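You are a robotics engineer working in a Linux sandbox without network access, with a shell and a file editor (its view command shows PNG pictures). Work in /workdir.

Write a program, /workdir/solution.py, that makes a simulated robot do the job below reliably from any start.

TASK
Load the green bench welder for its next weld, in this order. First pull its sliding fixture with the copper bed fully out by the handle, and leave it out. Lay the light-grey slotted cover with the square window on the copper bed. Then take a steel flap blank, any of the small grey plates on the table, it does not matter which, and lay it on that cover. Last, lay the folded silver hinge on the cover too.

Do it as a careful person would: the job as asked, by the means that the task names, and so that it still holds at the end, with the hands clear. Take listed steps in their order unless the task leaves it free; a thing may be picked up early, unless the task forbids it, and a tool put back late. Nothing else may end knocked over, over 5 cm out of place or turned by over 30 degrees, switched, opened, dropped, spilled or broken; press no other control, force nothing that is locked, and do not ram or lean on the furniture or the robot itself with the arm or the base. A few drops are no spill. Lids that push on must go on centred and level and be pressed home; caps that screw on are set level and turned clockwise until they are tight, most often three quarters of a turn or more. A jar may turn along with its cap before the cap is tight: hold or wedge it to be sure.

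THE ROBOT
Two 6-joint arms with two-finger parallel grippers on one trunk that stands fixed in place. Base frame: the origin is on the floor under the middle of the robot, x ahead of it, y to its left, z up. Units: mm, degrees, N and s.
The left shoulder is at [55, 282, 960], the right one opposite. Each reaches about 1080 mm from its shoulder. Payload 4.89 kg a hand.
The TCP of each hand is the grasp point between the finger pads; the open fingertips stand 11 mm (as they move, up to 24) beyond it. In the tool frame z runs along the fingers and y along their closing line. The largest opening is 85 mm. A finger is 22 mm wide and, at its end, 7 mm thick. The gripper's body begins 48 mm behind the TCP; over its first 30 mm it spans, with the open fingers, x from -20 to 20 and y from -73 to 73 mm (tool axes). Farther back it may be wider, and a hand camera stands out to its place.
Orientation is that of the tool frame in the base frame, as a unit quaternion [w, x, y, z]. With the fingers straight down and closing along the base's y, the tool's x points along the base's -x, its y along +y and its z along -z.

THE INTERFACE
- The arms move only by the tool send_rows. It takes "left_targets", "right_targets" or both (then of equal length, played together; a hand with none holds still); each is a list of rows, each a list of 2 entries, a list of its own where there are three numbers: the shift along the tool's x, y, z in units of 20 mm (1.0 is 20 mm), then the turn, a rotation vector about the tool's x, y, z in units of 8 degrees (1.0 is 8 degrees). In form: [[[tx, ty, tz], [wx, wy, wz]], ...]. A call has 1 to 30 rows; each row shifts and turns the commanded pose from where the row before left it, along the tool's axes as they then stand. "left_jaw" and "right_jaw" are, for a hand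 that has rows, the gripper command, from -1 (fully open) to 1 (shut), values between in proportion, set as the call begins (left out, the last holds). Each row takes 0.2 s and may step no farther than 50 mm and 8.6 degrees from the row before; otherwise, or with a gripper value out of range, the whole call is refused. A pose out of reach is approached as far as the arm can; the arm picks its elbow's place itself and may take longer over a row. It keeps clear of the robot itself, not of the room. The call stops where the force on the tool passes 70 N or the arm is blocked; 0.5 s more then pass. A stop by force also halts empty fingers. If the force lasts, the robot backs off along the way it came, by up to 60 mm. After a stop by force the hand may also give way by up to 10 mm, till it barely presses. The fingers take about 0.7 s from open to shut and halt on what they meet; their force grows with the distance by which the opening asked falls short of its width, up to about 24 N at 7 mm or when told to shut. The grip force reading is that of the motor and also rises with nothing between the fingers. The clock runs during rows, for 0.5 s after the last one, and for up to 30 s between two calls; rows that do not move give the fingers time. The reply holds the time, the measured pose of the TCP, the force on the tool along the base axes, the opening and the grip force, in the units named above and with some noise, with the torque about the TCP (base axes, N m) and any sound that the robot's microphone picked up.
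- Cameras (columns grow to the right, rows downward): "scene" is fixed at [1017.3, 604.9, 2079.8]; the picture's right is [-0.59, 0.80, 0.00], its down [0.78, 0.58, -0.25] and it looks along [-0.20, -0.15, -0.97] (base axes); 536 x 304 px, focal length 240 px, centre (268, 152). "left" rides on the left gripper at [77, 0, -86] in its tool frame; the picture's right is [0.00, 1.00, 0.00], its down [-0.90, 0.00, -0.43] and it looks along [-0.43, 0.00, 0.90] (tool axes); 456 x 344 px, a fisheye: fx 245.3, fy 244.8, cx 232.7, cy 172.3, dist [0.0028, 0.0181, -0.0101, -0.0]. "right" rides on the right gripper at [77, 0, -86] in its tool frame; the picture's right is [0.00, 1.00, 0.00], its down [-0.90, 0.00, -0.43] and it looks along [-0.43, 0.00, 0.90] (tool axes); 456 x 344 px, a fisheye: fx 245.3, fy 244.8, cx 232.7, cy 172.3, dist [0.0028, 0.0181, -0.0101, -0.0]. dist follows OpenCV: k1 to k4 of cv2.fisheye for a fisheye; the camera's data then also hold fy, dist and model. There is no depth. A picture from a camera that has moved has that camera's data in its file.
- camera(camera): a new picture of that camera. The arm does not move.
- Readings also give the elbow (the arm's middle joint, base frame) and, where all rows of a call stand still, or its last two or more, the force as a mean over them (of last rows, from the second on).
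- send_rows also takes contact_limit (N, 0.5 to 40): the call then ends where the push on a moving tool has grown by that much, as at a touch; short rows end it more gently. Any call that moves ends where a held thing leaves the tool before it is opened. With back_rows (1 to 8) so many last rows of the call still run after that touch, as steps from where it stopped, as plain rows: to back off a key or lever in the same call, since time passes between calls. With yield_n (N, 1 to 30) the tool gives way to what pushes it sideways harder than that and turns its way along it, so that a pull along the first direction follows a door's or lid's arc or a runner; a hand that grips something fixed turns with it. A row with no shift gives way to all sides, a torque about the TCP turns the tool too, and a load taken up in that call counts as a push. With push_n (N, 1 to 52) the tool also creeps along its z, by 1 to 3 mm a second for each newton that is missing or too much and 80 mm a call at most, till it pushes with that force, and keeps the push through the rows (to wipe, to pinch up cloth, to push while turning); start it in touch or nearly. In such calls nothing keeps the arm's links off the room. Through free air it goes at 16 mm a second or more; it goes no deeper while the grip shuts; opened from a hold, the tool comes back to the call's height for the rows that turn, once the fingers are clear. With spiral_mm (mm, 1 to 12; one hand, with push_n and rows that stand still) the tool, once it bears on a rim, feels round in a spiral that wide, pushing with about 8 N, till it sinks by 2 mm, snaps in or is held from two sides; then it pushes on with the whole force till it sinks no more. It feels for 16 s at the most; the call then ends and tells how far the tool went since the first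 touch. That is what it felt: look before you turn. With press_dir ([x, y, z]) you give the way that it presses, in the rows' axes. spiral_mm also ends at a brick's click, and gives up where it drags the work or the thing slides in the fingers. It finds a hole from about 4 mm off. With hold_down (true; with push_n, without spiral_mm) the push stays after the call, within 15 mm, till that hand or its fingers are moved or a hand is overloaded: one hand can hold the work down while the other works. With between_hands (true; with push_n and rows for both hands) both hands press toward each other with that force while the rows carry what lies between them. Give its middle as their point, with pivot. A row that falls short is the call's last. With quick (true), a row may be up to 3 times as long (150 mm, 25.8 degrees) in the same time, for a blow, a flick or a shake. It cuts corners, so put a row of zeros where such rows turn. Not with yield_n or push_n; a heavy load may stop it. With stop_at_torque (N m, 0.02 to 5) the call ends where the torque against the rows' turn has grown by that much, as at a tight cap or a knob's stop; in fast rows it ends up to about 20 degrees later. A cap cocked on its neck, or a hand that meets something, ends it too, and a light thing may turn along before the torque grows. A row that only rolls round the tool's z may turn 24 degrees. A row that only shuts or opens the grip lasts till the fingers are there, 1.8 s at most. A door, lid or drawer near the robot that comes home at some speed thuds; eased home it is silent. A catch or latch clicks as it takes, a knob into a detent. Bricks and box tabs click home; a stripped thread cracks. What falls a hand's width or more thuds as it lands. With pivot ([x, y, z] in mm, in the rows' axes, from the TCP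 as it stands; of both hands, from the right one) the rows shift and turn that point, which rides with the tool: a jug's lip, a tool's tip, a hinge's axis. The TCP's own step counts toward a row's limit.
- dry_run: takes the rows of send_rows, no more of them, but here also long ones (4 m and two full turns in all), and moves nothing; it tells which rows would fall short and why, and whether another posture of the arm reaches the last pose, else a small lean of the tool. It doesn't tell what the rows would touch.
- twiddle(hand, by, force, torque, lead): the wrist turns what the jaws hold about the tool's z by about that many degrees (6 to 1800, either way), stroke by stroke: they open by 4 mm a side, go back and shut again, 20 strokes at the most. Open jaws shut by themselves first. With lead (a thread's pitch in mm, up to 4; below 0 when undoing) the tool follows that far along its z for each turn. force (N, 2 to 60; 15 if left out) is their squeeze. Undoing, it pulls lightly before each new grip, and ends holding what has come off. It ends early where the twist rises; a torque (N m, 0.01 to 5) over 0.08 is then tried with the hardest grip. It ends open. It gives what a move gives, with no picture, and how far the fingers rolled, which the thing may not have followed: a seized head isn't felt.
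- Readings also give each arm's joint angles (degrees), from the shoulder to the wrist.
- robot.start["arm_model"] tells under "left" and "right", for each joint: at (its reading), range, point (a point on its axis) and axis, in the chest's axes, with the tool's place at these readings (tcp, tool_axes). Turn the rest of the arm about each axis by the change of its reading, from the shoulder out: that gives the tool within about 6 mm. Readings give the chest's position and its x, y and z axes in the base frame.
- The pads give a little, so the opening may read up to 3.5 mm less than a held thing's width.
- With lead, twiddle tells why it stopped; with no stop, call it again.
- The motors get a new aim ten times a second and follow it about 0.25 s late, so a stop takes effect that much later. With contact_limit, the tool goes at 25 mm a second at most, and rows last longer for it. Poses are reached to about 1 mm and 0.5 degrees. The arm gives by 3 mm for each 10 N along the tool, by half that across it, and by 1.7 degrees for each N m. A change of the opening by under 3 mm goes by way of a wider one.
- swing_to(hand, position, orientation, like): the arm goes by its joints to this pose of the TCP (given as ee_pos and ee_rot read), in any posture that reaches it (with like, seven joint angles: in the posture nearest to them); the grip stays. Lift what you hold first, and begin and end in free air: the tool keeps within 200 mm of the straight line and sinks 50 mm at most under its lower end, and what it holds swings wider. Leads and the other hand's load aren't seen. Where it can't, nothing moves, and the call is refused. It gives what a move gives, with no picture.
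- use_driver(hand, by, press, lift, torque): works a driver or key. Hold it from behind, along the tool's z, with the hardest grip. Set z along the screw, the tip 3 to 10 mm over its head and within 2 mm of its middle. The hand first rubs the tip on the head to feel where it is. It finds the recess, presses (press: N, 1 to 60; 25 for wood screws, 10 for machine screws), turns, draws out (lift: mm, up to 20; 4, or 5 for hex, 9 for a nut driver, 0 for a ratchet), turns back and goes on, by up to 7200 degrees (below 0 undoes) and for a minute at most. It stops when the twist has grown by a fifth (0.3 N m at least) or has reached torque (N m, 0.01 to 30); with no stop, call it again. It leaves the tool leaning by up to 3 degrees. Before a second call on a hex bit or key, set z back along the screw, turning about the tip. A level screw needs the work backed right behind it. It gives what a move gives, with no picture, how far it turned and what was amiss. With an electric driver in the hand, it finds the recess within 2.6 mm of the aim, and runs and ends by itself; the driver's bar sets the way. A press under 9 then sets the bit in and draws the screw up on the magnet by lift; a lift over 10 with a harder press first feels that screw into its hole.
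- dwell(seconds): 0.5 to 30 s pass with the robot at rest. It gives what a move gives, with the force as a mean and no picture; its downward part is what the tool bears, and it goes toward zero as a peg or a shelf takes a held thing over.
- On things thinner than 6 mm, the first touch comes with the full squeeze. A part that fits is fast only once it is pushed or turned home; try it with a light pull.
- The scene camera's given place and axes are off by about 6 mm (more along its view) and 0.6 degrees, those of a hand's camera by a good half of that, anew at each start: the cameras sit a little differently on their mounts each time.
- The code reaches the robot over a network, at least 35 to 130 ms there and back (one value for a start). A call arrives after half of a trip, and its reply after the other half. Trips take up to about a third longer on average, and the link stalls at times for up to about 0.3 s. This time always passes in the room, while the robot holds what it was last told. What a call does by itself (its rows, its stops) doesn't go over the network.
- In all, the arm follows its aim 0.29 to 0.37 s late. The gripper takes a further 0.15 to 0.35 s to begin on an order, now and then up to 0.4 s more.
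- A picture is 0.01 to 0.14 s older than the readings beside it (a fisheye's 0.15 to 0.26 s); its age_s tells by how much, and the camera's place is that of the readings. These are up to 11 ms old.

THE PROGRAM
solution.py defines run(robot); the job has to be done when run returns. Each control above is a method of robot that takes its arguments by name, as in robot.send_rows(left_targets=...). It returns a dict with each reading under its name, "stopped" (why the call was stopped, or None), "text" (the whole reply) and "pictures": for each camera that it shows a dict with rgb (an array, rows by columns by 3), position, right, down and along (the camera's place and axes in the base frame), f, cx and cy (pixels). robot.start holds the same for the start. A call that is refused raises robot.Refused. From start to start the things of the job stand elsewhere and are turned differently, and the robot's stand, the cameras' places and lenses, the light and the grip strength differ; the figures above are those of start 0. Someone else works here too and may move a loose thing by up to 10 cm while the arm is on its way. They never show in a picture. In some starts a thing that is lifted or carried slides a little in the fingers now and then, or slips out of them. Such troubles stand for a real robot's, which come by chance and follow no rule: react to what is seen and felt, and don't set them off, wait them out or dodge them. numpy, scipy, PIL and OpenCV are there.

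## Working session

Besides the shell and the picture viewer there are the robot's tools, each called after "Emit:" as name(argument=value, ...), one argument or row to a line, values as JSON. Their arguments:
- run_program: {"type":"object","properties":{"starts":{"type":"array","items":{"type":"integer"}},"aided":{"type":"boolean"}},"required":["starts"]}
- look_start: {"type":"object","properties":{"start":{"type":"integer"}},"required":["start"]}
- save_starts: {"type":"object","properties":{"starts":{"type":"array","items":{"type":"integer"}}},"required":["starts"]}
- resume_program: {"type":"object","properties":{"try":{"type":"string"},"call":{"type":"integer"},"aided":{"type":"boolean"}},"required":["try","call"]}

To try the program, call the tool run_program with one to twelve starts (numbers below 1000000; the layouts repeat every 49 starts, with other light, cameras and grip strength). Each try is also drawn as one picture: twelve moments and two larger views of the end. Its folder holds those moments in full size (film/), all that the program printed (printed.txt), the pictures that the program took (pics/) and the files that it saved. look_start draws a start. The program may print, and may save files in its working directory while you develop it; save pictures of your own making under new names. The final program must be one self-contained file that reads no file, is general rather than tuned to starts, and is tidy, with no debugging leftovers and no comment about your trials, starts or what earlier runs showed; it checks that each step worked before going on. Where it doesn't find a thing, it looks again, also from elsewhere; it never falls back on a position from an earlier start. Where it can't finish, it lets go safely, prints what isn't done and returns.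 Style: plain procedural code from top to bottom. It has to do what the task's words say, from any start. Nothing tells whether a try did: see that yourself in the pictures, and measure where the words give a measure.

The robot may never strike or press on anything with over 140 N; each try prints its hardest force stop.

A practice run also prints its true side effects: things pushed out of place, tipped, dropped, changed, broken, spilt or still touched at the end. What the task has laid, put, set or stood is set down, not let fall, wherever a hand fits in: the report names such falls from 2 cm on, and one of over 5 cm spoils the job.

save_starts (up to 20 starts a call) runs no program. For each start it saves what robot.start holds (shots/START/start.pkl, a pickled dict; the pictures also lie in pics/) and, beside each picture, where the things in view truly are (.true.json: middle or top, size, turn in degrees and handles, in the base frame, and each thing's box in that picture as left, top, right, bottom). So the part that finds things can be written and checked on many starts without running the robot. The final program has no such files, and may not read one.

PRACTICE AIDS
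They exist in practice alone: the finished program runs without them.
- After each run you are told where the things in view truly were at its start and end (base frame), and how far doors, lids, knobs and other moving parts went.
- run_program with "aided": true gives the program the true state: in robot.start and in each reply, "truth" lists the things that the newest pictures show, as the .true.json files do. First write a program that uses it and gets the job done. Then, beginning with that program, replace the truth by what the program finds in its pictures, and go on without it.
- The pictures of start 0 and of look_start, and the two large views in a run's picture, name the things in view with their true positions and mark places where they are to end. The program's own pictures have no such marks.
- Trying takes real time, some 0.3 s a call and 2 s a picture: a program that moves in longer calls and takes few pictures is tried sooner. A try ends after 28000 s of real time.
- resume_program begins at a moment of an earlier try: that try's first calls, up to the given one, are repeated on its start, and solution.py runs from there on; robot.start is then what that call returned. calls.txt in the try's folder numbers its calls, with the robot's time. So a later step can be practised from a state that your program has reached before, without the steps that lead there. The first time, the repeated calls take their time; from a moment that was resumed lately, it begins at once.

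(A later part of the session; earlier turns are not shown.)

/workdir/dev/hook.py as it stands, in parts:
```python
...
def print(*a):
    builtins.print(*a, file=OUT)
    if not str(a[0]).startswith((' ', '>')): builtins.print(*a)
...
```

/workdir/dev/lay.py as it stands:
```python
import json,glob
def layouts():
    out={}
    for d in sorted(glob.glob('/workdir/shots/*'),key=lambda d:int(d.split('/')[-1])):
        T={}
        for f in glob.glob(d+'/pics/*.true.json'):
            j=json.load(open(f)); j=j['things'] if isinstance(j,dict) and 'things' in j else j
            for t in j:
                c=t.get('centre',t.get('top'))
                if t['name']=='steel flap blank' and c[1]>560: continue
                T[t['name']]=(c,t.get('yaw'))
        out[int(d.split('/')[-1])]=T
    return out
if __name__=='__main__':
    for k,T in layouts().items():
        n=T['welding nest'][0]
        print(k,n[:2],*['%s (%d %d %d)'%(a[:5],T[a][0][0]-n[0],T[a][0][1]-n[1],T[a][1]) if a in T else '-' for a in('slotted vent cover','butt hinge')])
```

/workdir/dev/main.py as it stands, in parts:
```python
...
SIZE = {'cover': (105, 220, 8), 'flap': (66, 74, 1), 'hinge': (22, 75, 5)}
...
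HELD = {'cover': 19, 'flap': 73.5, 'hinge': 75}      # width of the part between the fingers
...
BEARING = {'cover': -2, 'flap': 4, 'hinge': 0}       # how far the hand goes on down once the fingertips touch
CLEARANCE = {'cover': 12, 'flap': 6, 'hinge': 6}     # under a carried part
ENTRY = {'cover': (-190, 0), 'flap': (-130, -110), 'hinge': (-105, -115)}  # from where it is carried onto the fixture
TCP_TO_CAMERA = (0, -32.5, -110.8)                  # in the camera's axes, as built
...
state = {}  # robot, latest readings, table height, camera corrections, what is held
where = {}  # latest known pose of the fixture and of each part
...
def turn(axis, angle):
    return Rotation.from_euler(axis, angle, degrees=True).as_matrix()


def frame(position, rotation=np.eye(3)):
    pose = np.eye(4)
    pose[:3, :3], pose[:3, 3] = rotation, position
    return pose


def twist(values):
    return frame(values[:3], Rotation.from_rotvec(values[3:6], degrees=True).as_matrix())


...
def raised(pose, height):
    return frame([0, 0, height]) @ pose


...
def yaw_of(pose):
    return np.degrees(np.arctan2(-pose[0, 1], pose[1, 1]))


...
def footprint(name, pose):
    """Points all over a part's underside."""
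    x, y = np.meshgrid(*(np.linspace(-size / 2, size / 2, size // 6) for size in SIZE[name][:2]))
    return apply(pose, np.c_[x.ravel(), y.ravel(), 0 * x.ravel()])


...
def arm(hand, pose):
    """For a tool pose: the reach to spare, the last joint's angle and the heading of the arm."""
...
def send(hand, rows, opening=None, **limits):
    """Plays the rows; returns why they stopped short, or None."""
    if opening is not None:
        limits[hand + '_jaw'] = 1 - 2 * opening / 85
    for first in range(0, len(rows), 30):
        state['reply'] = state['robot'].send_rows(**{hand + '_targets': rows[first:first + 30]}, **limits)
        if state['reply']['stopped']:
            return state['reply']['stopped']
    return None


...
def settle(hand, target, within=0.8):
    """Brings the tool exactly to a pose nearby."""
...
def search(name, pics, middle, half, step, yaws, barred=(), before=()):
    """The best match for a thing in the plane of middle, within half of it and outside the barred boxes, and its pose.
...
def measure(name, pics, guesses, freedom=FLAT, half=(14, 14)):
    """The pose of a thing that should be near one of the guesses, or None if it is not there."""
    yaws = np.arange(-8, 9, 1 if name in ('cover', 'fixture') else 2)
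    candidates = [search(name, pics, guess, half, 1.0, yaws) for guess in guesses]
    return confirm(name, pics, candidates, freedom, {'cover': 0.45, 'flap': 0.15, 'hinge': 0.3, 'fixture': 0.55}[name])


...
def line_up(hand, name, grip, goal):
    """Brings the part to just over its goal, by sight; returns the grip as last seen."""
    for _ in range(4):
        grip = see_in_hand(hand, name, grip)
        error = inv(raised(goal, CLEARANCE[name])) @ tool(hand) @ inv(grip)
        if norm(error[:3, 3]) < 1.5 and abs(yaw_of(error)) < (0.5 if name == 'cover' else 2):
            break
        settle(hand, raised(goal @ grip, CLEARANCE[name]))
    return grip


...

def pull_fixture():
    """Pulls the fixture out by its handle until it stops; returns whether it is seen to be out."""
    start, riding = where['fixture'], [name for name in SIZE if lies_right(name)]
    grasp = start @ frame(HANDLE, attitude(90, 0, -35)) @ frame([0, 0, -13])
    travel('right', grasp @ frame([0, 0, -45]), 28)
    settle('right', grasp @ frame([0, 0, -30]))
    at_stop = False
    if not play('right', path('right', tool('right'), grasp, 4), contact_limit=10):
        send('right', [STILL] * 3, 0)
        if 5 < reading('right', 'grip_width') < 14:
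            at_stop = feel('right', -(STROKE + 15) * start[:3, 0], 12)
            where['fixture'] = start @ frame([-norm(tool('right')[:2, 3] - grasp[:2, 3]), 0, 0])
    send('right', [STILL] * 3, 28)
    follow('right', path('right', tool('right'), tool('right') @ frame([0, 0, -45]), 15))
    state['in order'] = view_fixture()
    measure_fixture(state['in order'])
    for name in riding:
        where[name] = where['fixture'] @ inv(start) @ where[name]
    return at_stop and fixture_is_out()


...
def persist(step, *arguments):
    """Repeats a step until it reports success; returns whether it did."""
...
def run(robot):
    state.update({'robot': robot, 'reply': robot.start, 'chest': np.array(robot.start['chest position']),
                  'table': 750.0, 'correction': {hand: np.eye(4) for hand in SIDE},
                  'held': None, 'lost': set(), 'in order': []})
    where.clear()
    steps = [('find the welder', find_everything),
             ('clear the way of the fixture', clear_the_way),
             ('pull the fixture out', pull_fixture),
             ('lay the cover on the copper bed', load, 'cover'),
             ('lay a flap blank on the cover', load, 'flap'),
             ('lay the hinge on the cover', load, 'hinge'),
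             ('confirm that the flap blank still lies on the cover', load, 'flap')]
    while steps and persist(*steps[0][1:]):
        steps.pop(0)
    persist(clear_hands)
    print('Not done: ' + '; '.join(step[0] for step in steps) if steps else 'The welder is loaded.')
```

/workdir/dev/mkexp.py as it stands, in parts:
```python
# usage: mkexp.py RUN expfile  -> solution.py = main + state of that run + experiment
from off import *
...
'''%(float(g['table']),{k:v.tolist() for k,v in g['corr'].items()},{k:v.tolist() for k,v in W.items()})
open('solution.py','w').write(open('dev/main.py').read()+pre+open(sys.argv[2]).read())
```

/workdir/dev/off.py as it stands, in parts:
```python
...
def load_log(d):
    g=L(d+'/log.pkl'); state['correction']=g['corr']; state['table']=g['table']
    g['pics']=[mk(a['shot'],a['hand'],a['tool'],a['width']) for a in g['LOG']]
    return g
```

View /workdir/dev/a.png

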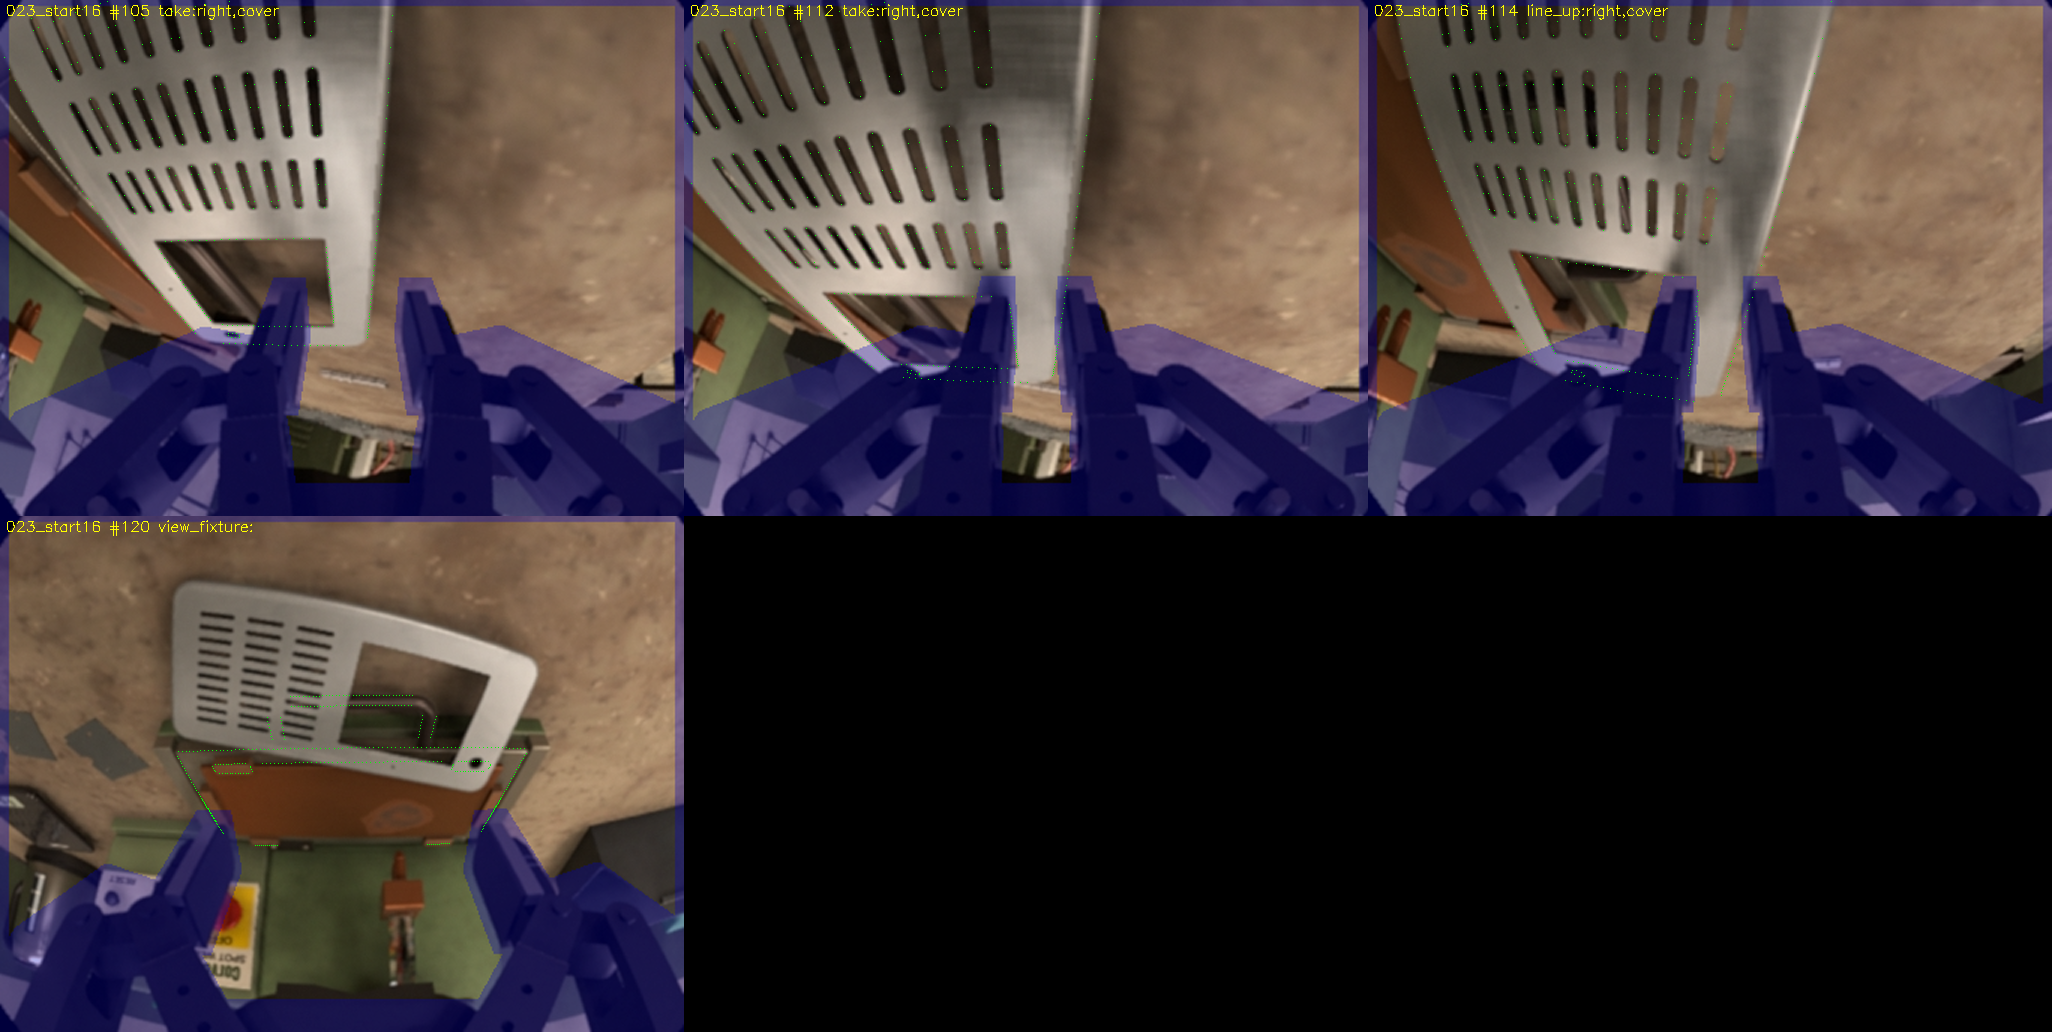

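```bash
cd /workdir && cat > dev/t30.py <<'E'
from off import *
g=load_log('runs/'+sys.argv[1]); n=int(sys.argv[2]); name=sys.argv[3]
e=[e for e in g['LOG'] if e['call']==n-1][0]; c=[c for c in g['CALLS'] if g['LOG'].index(e) in c['ids']][0] if False else None
i=[k for k,e in enumerate(g['LOG']) if e['call']==n-1][0]; e=g['LOG'][i]
c=[c for c in g['CALLS'] if i in c['ids']][0]
T=e['tool']; grip=inv(c['pose'])@T; F=e['where']['fixture']
m=[m for m in g['MOVES'] if m['n']==n][0]
for r in m['args'][m['hand']+'_targets']:
    T=T@twist([*np.multiply(r[0],20),*np.multiply(r[1],8)])
    P=inv(F)@T@inv(grip); u=footprint(name,P)
    print(P[:3,3].round(1),'yaw %.1f'%yaw_of(P),np.degrees(np.arcsin(P[2,:2])).round(1),'far x %.0f low %.1f'%(u[:,0].max(),u[:,2].min()),'spare %.0f'%arm(m['hand'],T)[0])
print(m['reply'])
E
python3 dev/t30.py 023_start16 113 cover
```

```text
[-145.4  -46.8   -3.4] yaw 170.3 [-14.5  -3.2] far x -77 low -22.7 spare 318
[-160.4  -46.8   -3.4] yaw 170.3 [-14.5  -3.2] far x -92 low -22.7 spare 333
[-175.4  -46.8   -3.4] yaw 170.3 [-14.5  -3.2] far x -107 low -22.7 spare 348
[-190.4  -46.8   -3.4] yaw 170.3 [-14.5  -3.2] far x -122 low -22.7 spare 362
[-205.4  -46.8   -3.4] yaw 170.3 [-14.5  -3.2] far x -137 low -22.7 spare 377
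[-205.4  -46.8    5.6] yaw 170.3 [-14.5  -3.2] far x -137 low -13.8 spare 377
[-205.4  -46.8   14.5] yaw 170.3 [-14.5  -3.2] far x -137 low -4.8 spare 377
[-205.4  -46.8   23.5] yaw 170.3 [-14.5  -3.2] far x -137 low 4.2 spare 377
[-201.1  -35.    17.8] yaw 172.6 [-10.9  -2.3] far x -136 low 3.4 spare 354
[-197.2  -23.3   12.4] yaw 175.0 [-7.3 -1.4] far x -136 low 2.9 spare 330
[-193.5  -11.6    7.4] yaw 177.5 [-3.7 -0.7] far x -136 low 2.8 spare 305
[-190.    -0.     3.5] yaw -180.0 [-0. -0.] far x -138 low 3.5 spare 279
[-171.    -0.     7.4] yaw -180.0 [-0.4  0. ] far x -119 low 7.0 spare 262
[-152.    -0.     7.7] yaw -180.0 [-0.8  0. ] far x -100 low 7.0 spare 245
[-133.    -0.    18.1] yaw -180.0 [-1.2  0. ] far x -81 low 17.0 spare 227
[-114.    -0.    18.5] yaw 180.0 [-1.6  0. ] far x -62 low 17.0 spare 211
[-95.   -0.   18.9] yaw 180.0 [-2.  0.] far x -43 low 17.0 spare 194
[-76.1  -0.   19.2] yaw 180.0 [-2.4  0. ] far x -24 low 17.0 spare 177
[-57.1  -0.   19.6] yaw 180.0 [-2.8  0. ] far x -5 low 17.0 spare 160
[-38.1  -0.   19.9] yaw 180.0 [-3.2  0. ] far x 14 low 17.0 spare 144
[-19.1  -0.   20.3] yaw 180.0 [-3.6  0. ] far x 33 low 17.0 spare 127
[-0.1 -0.  20.7] yaw -180.0 [-4.  0.] far x 52 low 17.0 spare 110
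[-0.1 -0.  20.7] yaw -180.0 [-4.  0.] far x 52 low 17.0 spare 110
{'stopped': None, 'time_s': 249.4, 'right_ee_pos': [859.1, -79.9, 828.7], 'right_ee_rot': [-0.203, 0.686, -0.681, -0.158], 'right_force': [-6.4, 2.7, -1.6], 'right_wrist_torque': [0.07, 0.29, -0.35], 'right_grip_width': 20.1, 'right_grasp_force': 26.0, 'right_joint angles': [6.2, 56.0, 0.0, 60.0, 123.5, 61.0, -82.2], 'right_elbow': [409.1, -376.1, 1199.0], "right joints allow a turn about the tool's z of": [250.0, -90.0]}
```

```bash
cd /workdir && python3 - <<'E'
s=open('dev/main.py').read()
s=s.replace("""CLEARANCE = {'cover': 12, 'flap': 6, 'hinge': 6}     # under a carried part
""","""CLEARANCE = {'cover': 25, 'flap': 6, 'hinge': 6}     # under a carried part; the long cover may sag
HOVER = {'cover': 12, 'flap': 6, 'hinge': 6}         # under a part that is being lined up
""")
s=s.replace("error = inv(raised(goal, CLEARANCE[name]))","error = inv(raised(goal, HOVER[name]))")
s=s.replace("settle(hand, raised(goal @ grip, CLEARANCE[name]))","settle(hand, raised(goal @ grip, HOVER[name]))")
s=s.replace("'hinge': 0.3, 'fixture': 0.55}","'hinge': 0.3, 'fixture': 0.4}")
open('dev/main.py','w').write(s)
E
python3 dev/t27.py 60; sed -n 1,60p dev/off.py; sed -n 110,122p runs/023_start16/calls.txt | cut -c1-150
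```

```text
known fail 0 of 35 [('| cL cR fR hR', 22), ('| cR fR hR', 6), ('| cR cR fR hR', 3), ('hR | cL cR fR hR', 2), ('cL | cR fR hR', 1), ('hR | cR fR hR', 1)]
random fail 0 of 60 [('| cL cR fR hR', 33), ('| cR fR hR', 15), ('hR | cL cR fR hR', 4), ('| cR cR fR hR', 3), ('cL | cR fR hR', 2), ('cR | cR fR hR', 2), ('hR | cR fR hR', 1)]
moved fail 0 of 60 [('| cL cR fR hR', 24), ('| cR fR hR', 13), ('hR | cR fR hR', 5), ('hR | cL cR fR hR', 5), ('| cR cR fR hR', 4), ('| cL cR fR hL hR', 3), ('cL | cR fR hR', 3), ('hL | cL cR fR hR', 2), ('cR | cR fR hR', 1)]
import sys,pickle,time; sys.path.insert(0,'/workdir/dev')
import main as M
from main import *
np.set_printoptions(precision=2, suppress=True, linewidth=170)
def L(f): return pickle.load(open(f,'rb'))
class Fake:
    def camera(s,camera): return {'pictures':{camera:s.shot}}
def mk(shot,hand,T,w):
    f=Fake(); f.shot=shot; q=Rotation.from_matrix(T[:3,:3]).as_quat()
    state.update(robot=f,reply={hand+'_ee_pos':T[:3,3],hand+'_ee_rot':[q[3],*q[:3]],hand+'_grip_width':w},chest=np.array([0,0,960.]))
    p=picture(hand); p['rgb']=shot['rgb']; return p
def desc(p): return 'None' if p is None else '%s yaw %.2f tilt %s' % (p[:3, 3], yaw_of(p), np.degrees(np.arcsin(p[2, :2])))
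def overlay(p,items=(),sc=2,text=''):
    im=p['rgb'][...,::-1].copy(); im[p['clear']==0]=im[p['clear']==0]*0.7+np.array([60,0,0])
    im=cv2.resize(im,None,fx=sc,fy=sc,interpolation=cv2.INTER_CUBIC)
    for n,T in items:
        if T is None: continue
        for u in project(p,apply(T,EDGES[n][:,:3])):
            u=(u+0.5)*sc-0.5
            if 0<=u[0]<im.shape[1]-1 and 0<=u[1]<im.shape[0]-1: im[int(round(u[1])),int(round(u[0]))]=(0,255,0)
            if sc>=2 and 0<=u[0]<im.shape[1]-2 and 0<=u[1]<im.shape[0]-1: im[int(round(u[1])),int(round(u[0]))+1]=(0,255,0)
    cv2.putText(im,text,(5,15),0,0.5,(0,255,255),1)
    return im
def sheet(ims,cols,out='/workdir/dev/a.png'):
    ims=list(ims)
    while len(ims)%cols: ims.append(ims[0]*0)
    cv2.imwrite(out,np.vstack([np.hstack(ims[i:i+cols]) for i in range(0,len(ims),cols)]))
def load_log(d):
    g=L(d+'/log.pkl'); state['correction']=g['corr']; state['table']=g['table']
    g['pics']=[mk(a['shot'],a['hand'],a['tool'],a['width']) for a in g['LOG']]
    return g
110 240.6 s send_rows
111 242.4 s send_rows
112 242.5 s camera
113 249.4 s send_rows
114 249.5 s camera
115 252.6 s send_rows
116 254.2 s send_rows
117 256.4 s send_rows
118 258.1 s send_rows
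119 262.9 s send_rows
120 263.0 s camera
121 266.6 s send_rows
122 266.7 s camera
```

```bash
cd /workdir && cat > dev/mkres.py <<'E'
# usage: mkres.py RUN CALL lostpart  -> solution.py that carries on the job from that call (state as at the next picture)
from off import *
import base64,zlib
g=load_log('runs/'+sys.argv[1]); n=int(sys.argv[2]); lost=sys.argv[3]
i=[k for k,e in enumerate(g['LOG']) if e['call']>n][0]; W=g['LOG'][i]['where']
ok=[c for c in g['CALLS'] if c['ok'] and max(c['ids'])<i and ((c['name']=='fixture' and any('pull_fixture' in t for t in c['tag'])) or (c['name']!='fixture' and c['tag'][-2].startswith('load') ))]
ids=ok[-1]['ids']; print('before',ids,ok[-1]['tag'])
pics=[{k:(v.astype(np.float16) if k=='image' else v) for k,v in g['pics'][j].items() if k!='rgb'} for j in ids]
blob=base64.b64encode(zlib.compress(pickle.dumps((g['corr'],g['table'],W,pics)))).decode()
s=open('dev/main.py').read()
s=s.replace("    while steps and persist(","""    import base64, zlib, pickle
    state['correction'], state['table'], W, state['in order'] = pickle.loads(zlib.decompress(base64.b64decode(BLOB)))
    for p in state['in order']: p['image'] = p['image'].astype(np.float32)
    where.update(W); state['lost'].add(%r); steps = steps[3 + list(SIZE).index(%r):]
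    while steps and persist("""%(lost,lost))
open('solution.py','w').write(s+open('dev/hook.py').read()+'\nBLOB=%r\n'%blob)
E
python3 dev/mkres.py 023_start16 118 cover; ls -la solution.py
```

```text
-rw-r--r-- 1 agent agent 52379 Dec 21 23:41 solution.pyTraceback (most recent call last):
  File "/workdir/dev/mkres.py", line 6, in <module>
    ok=[c for c in g['CALLS'] if c['ok'] and max(c['ids'])<i and ((c['name']=='fixture' and any('pull_fixture' in t for t in c['tag'])) or (c['name']!='fixture' and c['tag'][-2].startswith('load') ))]
                                                                                                                                                                     ~~~~~~~~^^^^
IndexError: list index out of range
```

Emit:
resume_program(
  try="023_start16",
  call=118,
  aided=true,
)

```text
start 16: the program crashed; ended at 418 s after 86 calls; force stops 0; side effects: none; picture: runs/024_start16/film.png
truly, at the start (base frame, mm): welding shuttle middle [1007.0, -90.0, 778.0], slid to 0.0 (shut 0.0, open 105.0); slotted vent cover middle [677.0, 264.0, 754.0], turned 175.0 degrees; welding nest top [1010.0, -90.0, 786.0], turned -90.0 degrees; steel flap blank middle [670.0, -270.0, 751.0], turned 0.0 degrees; butt hinge middle [786.0, 156.0, 753.0], turned 98.0 degrees; steel flap blank middle [1115.0, 815.0, 758.0], turned -33.0 degrees; steel flap blank middle [1073.0, 707.0, 760.0], turned -71.0 degrees; steel flap blank middle [1091.0, 726.0, 761.0], turned -66.0 degrees; steel flap blank middle [1092.0, 641.0, 757.0], turned -112.0 degrees; steel flap blank middle [1096.0, 647.0, 757.0], turned -106.0 degrees; steel flap blank middle [1104.0, 664.0, 759.0], turned -107.0 degrees; steel flap blank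 middle [1112.0, 680.0, 759.0], turned -90.0 degrees; steel flap blank middle [1123.0, 693.0, 758.0], turned -90.0 degrees; steel flap blank middle [1130.0, 708.0, 758.0], turned -109.0 degrees; steel flap blank middle [1130.0, 722.0, 759.0], turned -109.0 degrees; steel flap blank middle [1141.0, 735.0, 759.0], turned -115.0 degrees
truly, at the end (base frame, mm): welding shuttle middle [907.0, -90.0, 778.0], slid to 100.5 (shut 0.0, open 105.0); slotted vent cover middle [780.0, -81.0, 772.0], turned 174.0 degrees; welding nest top [910.0, -90.0, 786.0], turned -90.0 degrees; steel flap blank middle [670.0, -270.0, 751.0], turned 0.0 degrees; butt hinge middle [786.0, 156.0, 753.0], turned 98.0 degrees; steel flap blank middle [1115.0, 815.0, 758.0], turned -33.0 degrees; steel flap blank middle [1073.0, 707.0, 760.0], turned -71.0 degrees; steel flap blank middle [1091.0, 726.0, 761.0], turned -66.0 degrees; steel flap blank middle [1096.0, 647.0, 757.0], turned -106.0 degrees; steel flap blank middle [1104.0, 664.0, 759.0], turned -107.0 degrees; steel flap blank middle [1112.0, 680.0, 759.0], turned -90.0 degrees; steel flap blank middle [1123.0, 693.0, 758.0], turned -90.0 degrees; steel flap blank middle [1130.0, 708.0, 758.0], turned -109.0 degrees; steel flap blank middle [1130.0, 722.0, 759.0], turned -109.0 degrees; steel flap blank middle [1141.0, 735.0, 759.0], turned -115.0 degrees; steel flap blank middle [1146.0, 741.0, 759.0], turned -112.0 degrees
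truly, parts that move: welding shuttle slides from 0 (shut) to 105 (open) mm: 0 at the start, 0 to 105 on the way, 100.5 at the end
end 86 calls 417.4 s
Traceback (most recent call last):
  File "solution.py", line 1123, in seek
    try: _seek(name)
         ~~~~~^^^^^^
  File "solution.py", line 1064, in g
    r = f(*a, **k)
  File "solution.py", line 630, in seek
    raise Trouble('the %s was not found' % name)
<run_path>.Trouble: the cover was not found

During handling of the above exception, another exception occurred:

Traceback (most recent call last):
  File "solution.py", line 1090, in run
    try: _run(_Robot(robot))
         ~~~~^^^^^^^^^^^^^^^
  File "solution.py", line 1021, in run
    while steps and persist(*steps[0][1:]):
                    ~~~~~~~^^^^^^^^^^^^^^^
  File "solution.py", line 1002, in persist
    if step(*arguments):
       ~~~~^^^^^^^^^^^^
  File "solution.py", line 913, in clear_the_way
    seek(name)
    ~~~~^^^^^^
  File "solution.py", line 1126, in seek
    print('SEEK', name, len(LOG) - n, 'pics', _desc(inv(where['fixture']) @ where[name]), 'TRUE', [(apply(inv(where['fixture']), x['centre']), x.get('yaw'), x.get('tilt')) for x in t])
                                                                            ~~~~~^^^^^^
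KeyError: 'cover'
```

```bash
cd /workdir && sed -i "s/c\['tag'\]\[-2\].startswith('load')/c['tag'][-1].startswith('load')/" dev/mkres.py && python3 dev/mkres.py 023_start16 118 cover; ls -la solution.py
```

```text
before [24, 25] ['', 'pull_fixture:']
-rw-r--r-- 1 agent agent 1229816 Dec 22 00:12 solution.py
```

Emit:
resume_program(
  try="023_start16",
  call=118,
  aided=true,
)

```text
start 16: the program ran to its end; ended at 604 s after 157 calls; force stops 0; side effects: none; picture: runs/025_start16/film.png
truly, at the start (base frame, mm): welding shuttle middle [1007.0, -90.0, 778.0], slid to 0.0 (shut 0.0, open 105.0); slotted vent cover middle [677.0, 264.0, 754.0], turned 175.0 degrees; welding nest top [1010.0, -90.0, 786.0], turned -90.0 degrees; steel flap blank middle [670.0, -270.0, 751.0], turned 0.0 degrees; butt hinge middle [786.0, 156.0, 753.0], turned 98.0 degrees; steel flap blank middle [1115.0, 815.0, 758.0], turned -33.0 degrees; steel flap blank middle [1073.0, 707.0, 760.0], turned -71.0 degrees; steel flap blank middle [1091.0, 726.0, 761.0], turned -66.0 degrees; steel flap blank middle [1092.0, 641.0, 757.0], turned -112.0 degrees; steel flap blank middle [1096.0, 647.0, 757.0], turned -106.0 degrees; steel flap blank middle [1104.0, 664.0, 759.0], turned -107.0 degrees; steel flap blank middle [1112.0, 680.0, 759.0], turned -90.0 degrees; steel flap blank middle [1123.0, 693.0, 758.0], turned -90.0 degrees; steel flap blank middle [1130.0, 708.0, 758.0], turned -109.0 degrees; steel flap blank middle [1130.0, 722.0, 759.0], turned -109.0 degrees; steel flap blank middle [1141.0, 735.0, 759.0], turned -115.0 degrees
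truly, at the end (base frame, mm): welding shuttle middle [902.0, -90.0, 778.0], slid to 105.0 (shut 0.0, open 105.0); slotted vent cover middle [904.0, -91.0, 790.0], turned 180.0 degrees; welding nest top [905.0, -90.0, 786.0], turned -90.0 degrees; steel flap blank middle [917.0, -107.0, 795.0], turned 0.0 degrees; butt hinge middle [869.0, -107.0, 797.0], turned 1.0 degrees; steel flap blank middle [1115.0, 815.0, 758.0], turned -33.0 degrees; steel flap blank middle [1073.0, 707.0, 760.0], turned -71.0 degrees; steel flap blank middle [1091.0, 726.0, 761.0], turned -66.0 degrees; steel flap blank middle [1096.0, 647.0, 757.0], turned -106.0 degrees; steel flap blank middle [1104.0, 664.0, 759.0], turned -107.0 degrees; steel flap blank middle [1112.0, 680.0, 759.0], turned -90.0 degrees; steel flap blank middle [1123.0, 693.0, 758.0], turned -90.0 degrees; steel flap blank middle [1130.0, 708.0, 758.0], turned -109.0 degrees; steel flap blank middle [1130.0, 722.0, 759.0], turned -109.0 degrees; steel flap blank middle [1141.0, 735.0, 759.0], turned -115.0 degrees; steel flap blank middle [1146.0, 741.0, 759.0], turned -112.0 degrees
truly, parts that move: welding shuttle slides from 0 (shut) to 105 (open) mm: 0 at the start, 0 to 105 on the way, 105 at the end
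Trying again: the cover is not where it was
Trying again: stopped in row 8 (right hand): the held thing left the tool; the commanded pose is now the measured one
The welder is loaded.
end 157 calls 604.1 s
```

```bash
cd /workdir && grep -n -v "^   #" runs/025_start16/trace.txt | sed -n 1,50p | cut -c1-200
```

```text
1:> load:cover #0 t=255
2:> seek:cover #0 t=255
3:> spot_at_fixture:cover #0 t=255
4:> view_fixture: #0 t=255
5:  fit fixture #4 [908.96 -90.21 786.19] yaw 0.09 tilt [-0.29  0.04] OK match 0.69 TRUE [910.0, -90.0, 786.0] -90.0 
6:  fit cover #8 [928.14 -94.67 791.23] yaw 178.67 tilt [-1.82  1.58] NO match -0.09 TRUE [780.0, -81.0, 772.0] 174.0 20
7:  fit cover #10 [787.52 -82.01 750.  ] yaw 175.86 tilt [-0.  0.] OK match 0.37 TRUE [780.0, -81.0, 772.0] 174.0 20
8:> set_aside:cover #10 t=286
9:  plan cover ['right', 'left'] ('right', 'grip', array([ 43.  , -19.  ,  24.09]), array([ 0.,  0., -1.]), 'goal', '[702.58 -90.04 750.  ] yaw -179.97 tilt [0. 0.]')
10:> take:right,cover #10 t=286
11:  fit cover #12 [782.19 -79.13 750.  ] yaw 173.25 tilt [-0. -0.] NO match 0.12 TRUE [780.0, -81.0, 772.0] 174.0 20
12:Trying again: the cover is not where it was
13:> load:cover #12 t=292
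14:> seek:cover #12 t=292
15:> spot_at_fixture:cover #12 t=292
16:> view_fixture: #12 t=292
17:  fit fixture #16 [909.   -90.06 786.15] yaw -0.08 tilt [-0.35 -0.1 ] OK match 0.69 TRUE [910.0, -90.0, 786.0] -90.0 
18:  fit cover #20 [781.53 -81.56 768.36] yaw 173.64 tilt [-20.41   0.09] OK match 0.87 TRUE [780.0, -81.0, 772.0] 174.0 20
19:> set_aside:cover #20 t=308
20:  plan cover ['right', 'left'] None
21:> drag:cover #20 t=308
23:> load:cover #24 t=333
24:> seek:cover #24 t=333
25:> spot_at_fixture:cover #24 t=333
26:> view_fixture: #24 t=333
27:  fit fixture #28 [909.03 -90.   786.12] yaw -0.04 tilt [-0.28 -0.15] OK match 0.69 TRUE [910.0, -90.0, 786.0] -90.0 
28:  fit cover #32 [ 785.45 -131.68  770.79] yaw 168.51 tilt [-16.16  -3.59] OK match 0.89 TRUE [785.0, -132.0, 775.0] 167.0 16
29:> set_aside:cover #32 t=347
30:  plan cover ['right', 'left'] ('right', 'grip', array([ 43.  , -19.  ,  24.09]), array([ 0.,  0., -1.]), 'goal', '[702.58 -90.04 750.  ] yaw -179.97 tilt [0. 0.]')
31:> take:right,cover #32 t=347
32:  fit cover #34 [ 785.61 -131.85  770.84] yaw 168.40 tilt [-16.15  -3.63] OK match 0.88 TRUE [785.0, -132.0, 775.0] 167.0 16
33:  fit cover #36 [ 785.44 -131.69  770.79] yaw 168.44 tilt [-16.15  -3.61] OK match 0.82 TRUE [785.0, -132.0, 775.0] 167.0 16
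36:  fit cover #42 [ 785.29 -131.85  785.82] yaw 168.25 tilt [-15.75  -3.52] OK match 0.76 TRUE [785.0, -132.0, 789.0] 167.0 16
37:> carry:right,cover #42 t=371
38:> line_up:right,cover #43 t=378
39:  fit cover #44 [702.63 -89.68 785.06] yaw 179.94 tilt [ 0.3  -0.05] OK match 0.72 TRUE [703.0, -90.0, 789.0] -180.0 0
40:  fit cover #46 [702.08 -90.78 762.46] yaw 179.92 tilt [0.32 0.13] OK match 0.75 TRUE [702.0, -91.0, 766.0] -180.0 1
43:> pull_fixture: #49 t=390
47:> view_fixture: #56 t=404
48:  fit fixture #60 [904.7  -90.16 786.09] yaw -0.01 tilt [-0.18 -0.15] OK match 0.84 TRUE [905.0, -90.0, 786.0] -90.0 
49:  plan cover ['right'] ('right', 'grip', array([43.  , -7.48, 26.36]), array([ 0.  , -0.5 , -0.87]), 'goal', '[904.57 -90.16 789.75] yaw 179.99 tilt [-4.  0.]')
50:> take:right,cover #60 t=412
51:  fit cover #62 [702.53 -90.69 750.  ] yaw -179.93 tilt [0. 0.] OK match 0.89 TRUE [703.0, -91.0, 754.0] 180.0 0
52:  fit cover #64 [702.45 -90.78 750.  ] yaw -179.95 tilt [0. 0.] OK match 0.86 TRUE [703.0, -91.0, 754.0] 180.0 0
55:  fit cover #70 [701.02 -90.29 763.68] yaw -179.79 tilt [ 0.14 -0.07] OK match 0.76 TRUE [701.0, -90.0, 767.0] -180.0 0
56:> carry:right,cover #70 t=427
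57:> seat_cover:right #71 t=433
58:> line_up:right,cover #71 t=433
59:  fit cover #72 [904.29 -91.17 820.23] yaw 179.96 tilt [-4.27  0.21] OK match 0.65 TRUE [904.0, -91.0, 824.0] 180.0 4
60:  fit cover #76 [906.18 -87.7  805.2 ] yaw -179.70 tilt [-3.95 -2.26] OK match 0.68 TRUE [906.0, -87.0, 809.0] -180.0 5
```

```bash
cd /workdir && cat > dev/t31.py <<'E'
from off import *
import glob,collections
from multiprocessing import Pool
def one(d):
    g=load_log(d); rng=np.random.default_rng(1); out=[]
    S=M.search; last=[]
    def s(*a,**k):
        r=S(*a,**k)
        if tuple(a[3])==(2,2): last.append(r[0])
        return r
    M.search=s
    for c in g['CALLS']:
        tag=c['tag'][-1]
        if c['name']=='fixture' or not c['ok'] or not tag.startswith(('take','load','line_up')): continue
        e=g['LOG'][c['ids'][0]]; pics=[g['pics'][i] for i in c['ids']]; n=c['name']
        held=abs(e['width']-HELD[n])<3.5 and not tag.startswith('load')
        kind='check' if tag.startswith('load') else ('held-'+tag[:4]) if held else ('take70' if e['width']>84 else 'take20')+('-high' if c['pose'][2,3]>760 else '')
        m=search(n,pics,c['pose'],(2,2),1.0,[0])[0]; fs=[]
        if kind in('take70','take20'):
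            for k in range(8):
                a=rng.uniform(0,7); r=rng.uniform(15,100); P=c['pose']@frame([r*np.cos(a),r*np.sin(a),0],turn('z',rng.choice([0,rng.uniform(-30,30)])))
                del last[:]; p=measure(n,pics,[P])
                if p is None or norm(p[:3,3]-c['pose'][:3,3])>3: fs.append(max(last))
        out.append((n,kind,m,fs))
    M.search=S
    return out
if __name__=='__main__':
    R=sum(Pool(2).map(one,sorted(glob.glob('runs/019_*')+glob.glob('runs/022_*')+glob.glob('runs/023_*')+glob.glob('runs/021_*')),1),[])
    D=collections.defaultdict(lambda:([],[]))
    for n,k,m,f in R: D[n,k][0].append(m); D[n,k][1].extend(f)
    for k in sorted(D):
        t,f=D[k]; print(k,len(t),'true',np.percentile(t,[0,10,50]),'false',len(f),np.percentile(f,[50,90,97,100]) if f else '')
E
time python3 dev/t31.py
```

```text
('cover', 'check') 11 true [0.86 0.88 0.89] false 0 
('cover', 'held-line') 53 true [0.6  0.66 0.76] false 0 
('cover', 'held-take') 42 true [0.65 0.7  0.76] false 0 
('cover', 'take20') 33 true [0.79 0.83 0.85] false 257 [-0.12  0.21  0.38  0.41]
('cover', 'take20-high') 10 true [0.67 0.76 0.81] false 0 
('cover', 'take70') 33 true [0.86 0.87 0.89] false 238 [-0.15  0.1   0.56  0.64]
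('cover', 'take70-high') 10 true [0.84 0.84 0.89] false 0 
('flap', 'check') 18 true [0.35 0.36 0.42] false 0 
('flap', 'held-line') 16 true [0.41 0.41 0.44] false 0 
('flap', 'held-take') 22 true [0.33 0.38 0.53] false 0 
('flap', 'take20') 21 true [0.44 0.63 0.68] false 163 [-0.04  0.17  0.24  0.27]
('flap', 'take20-high') 5 true [0.53 0.54 0.57] false 0 
('flap', 'take70') 19 true [0.46 0.66 0.7 ] false 140 [-0.07  0.14  0.21  0.28]
('flap', 'take70-high') 3 true [0.64 0.64 0.64] false 0 
('hinge', 'check') 8 true [0.72 0.72 0.74] false 0 
('hinge', 'held-line') 18 true [0.5  0.52 0.59] false 0 
('hinge', 'held-take') 19 true [0.51 0.56 0.62] false 0 
('hinge', 'take70') 32 true [0.69 0.72 0.81] false 251 [-0.03  0.16  0.29  0.55]
('hinge', 'take70-high') 8 true [0.71 0.71 0.78] false 0 
real	1m18.800s
user	2m22.236s
sys	0m6.276s
```

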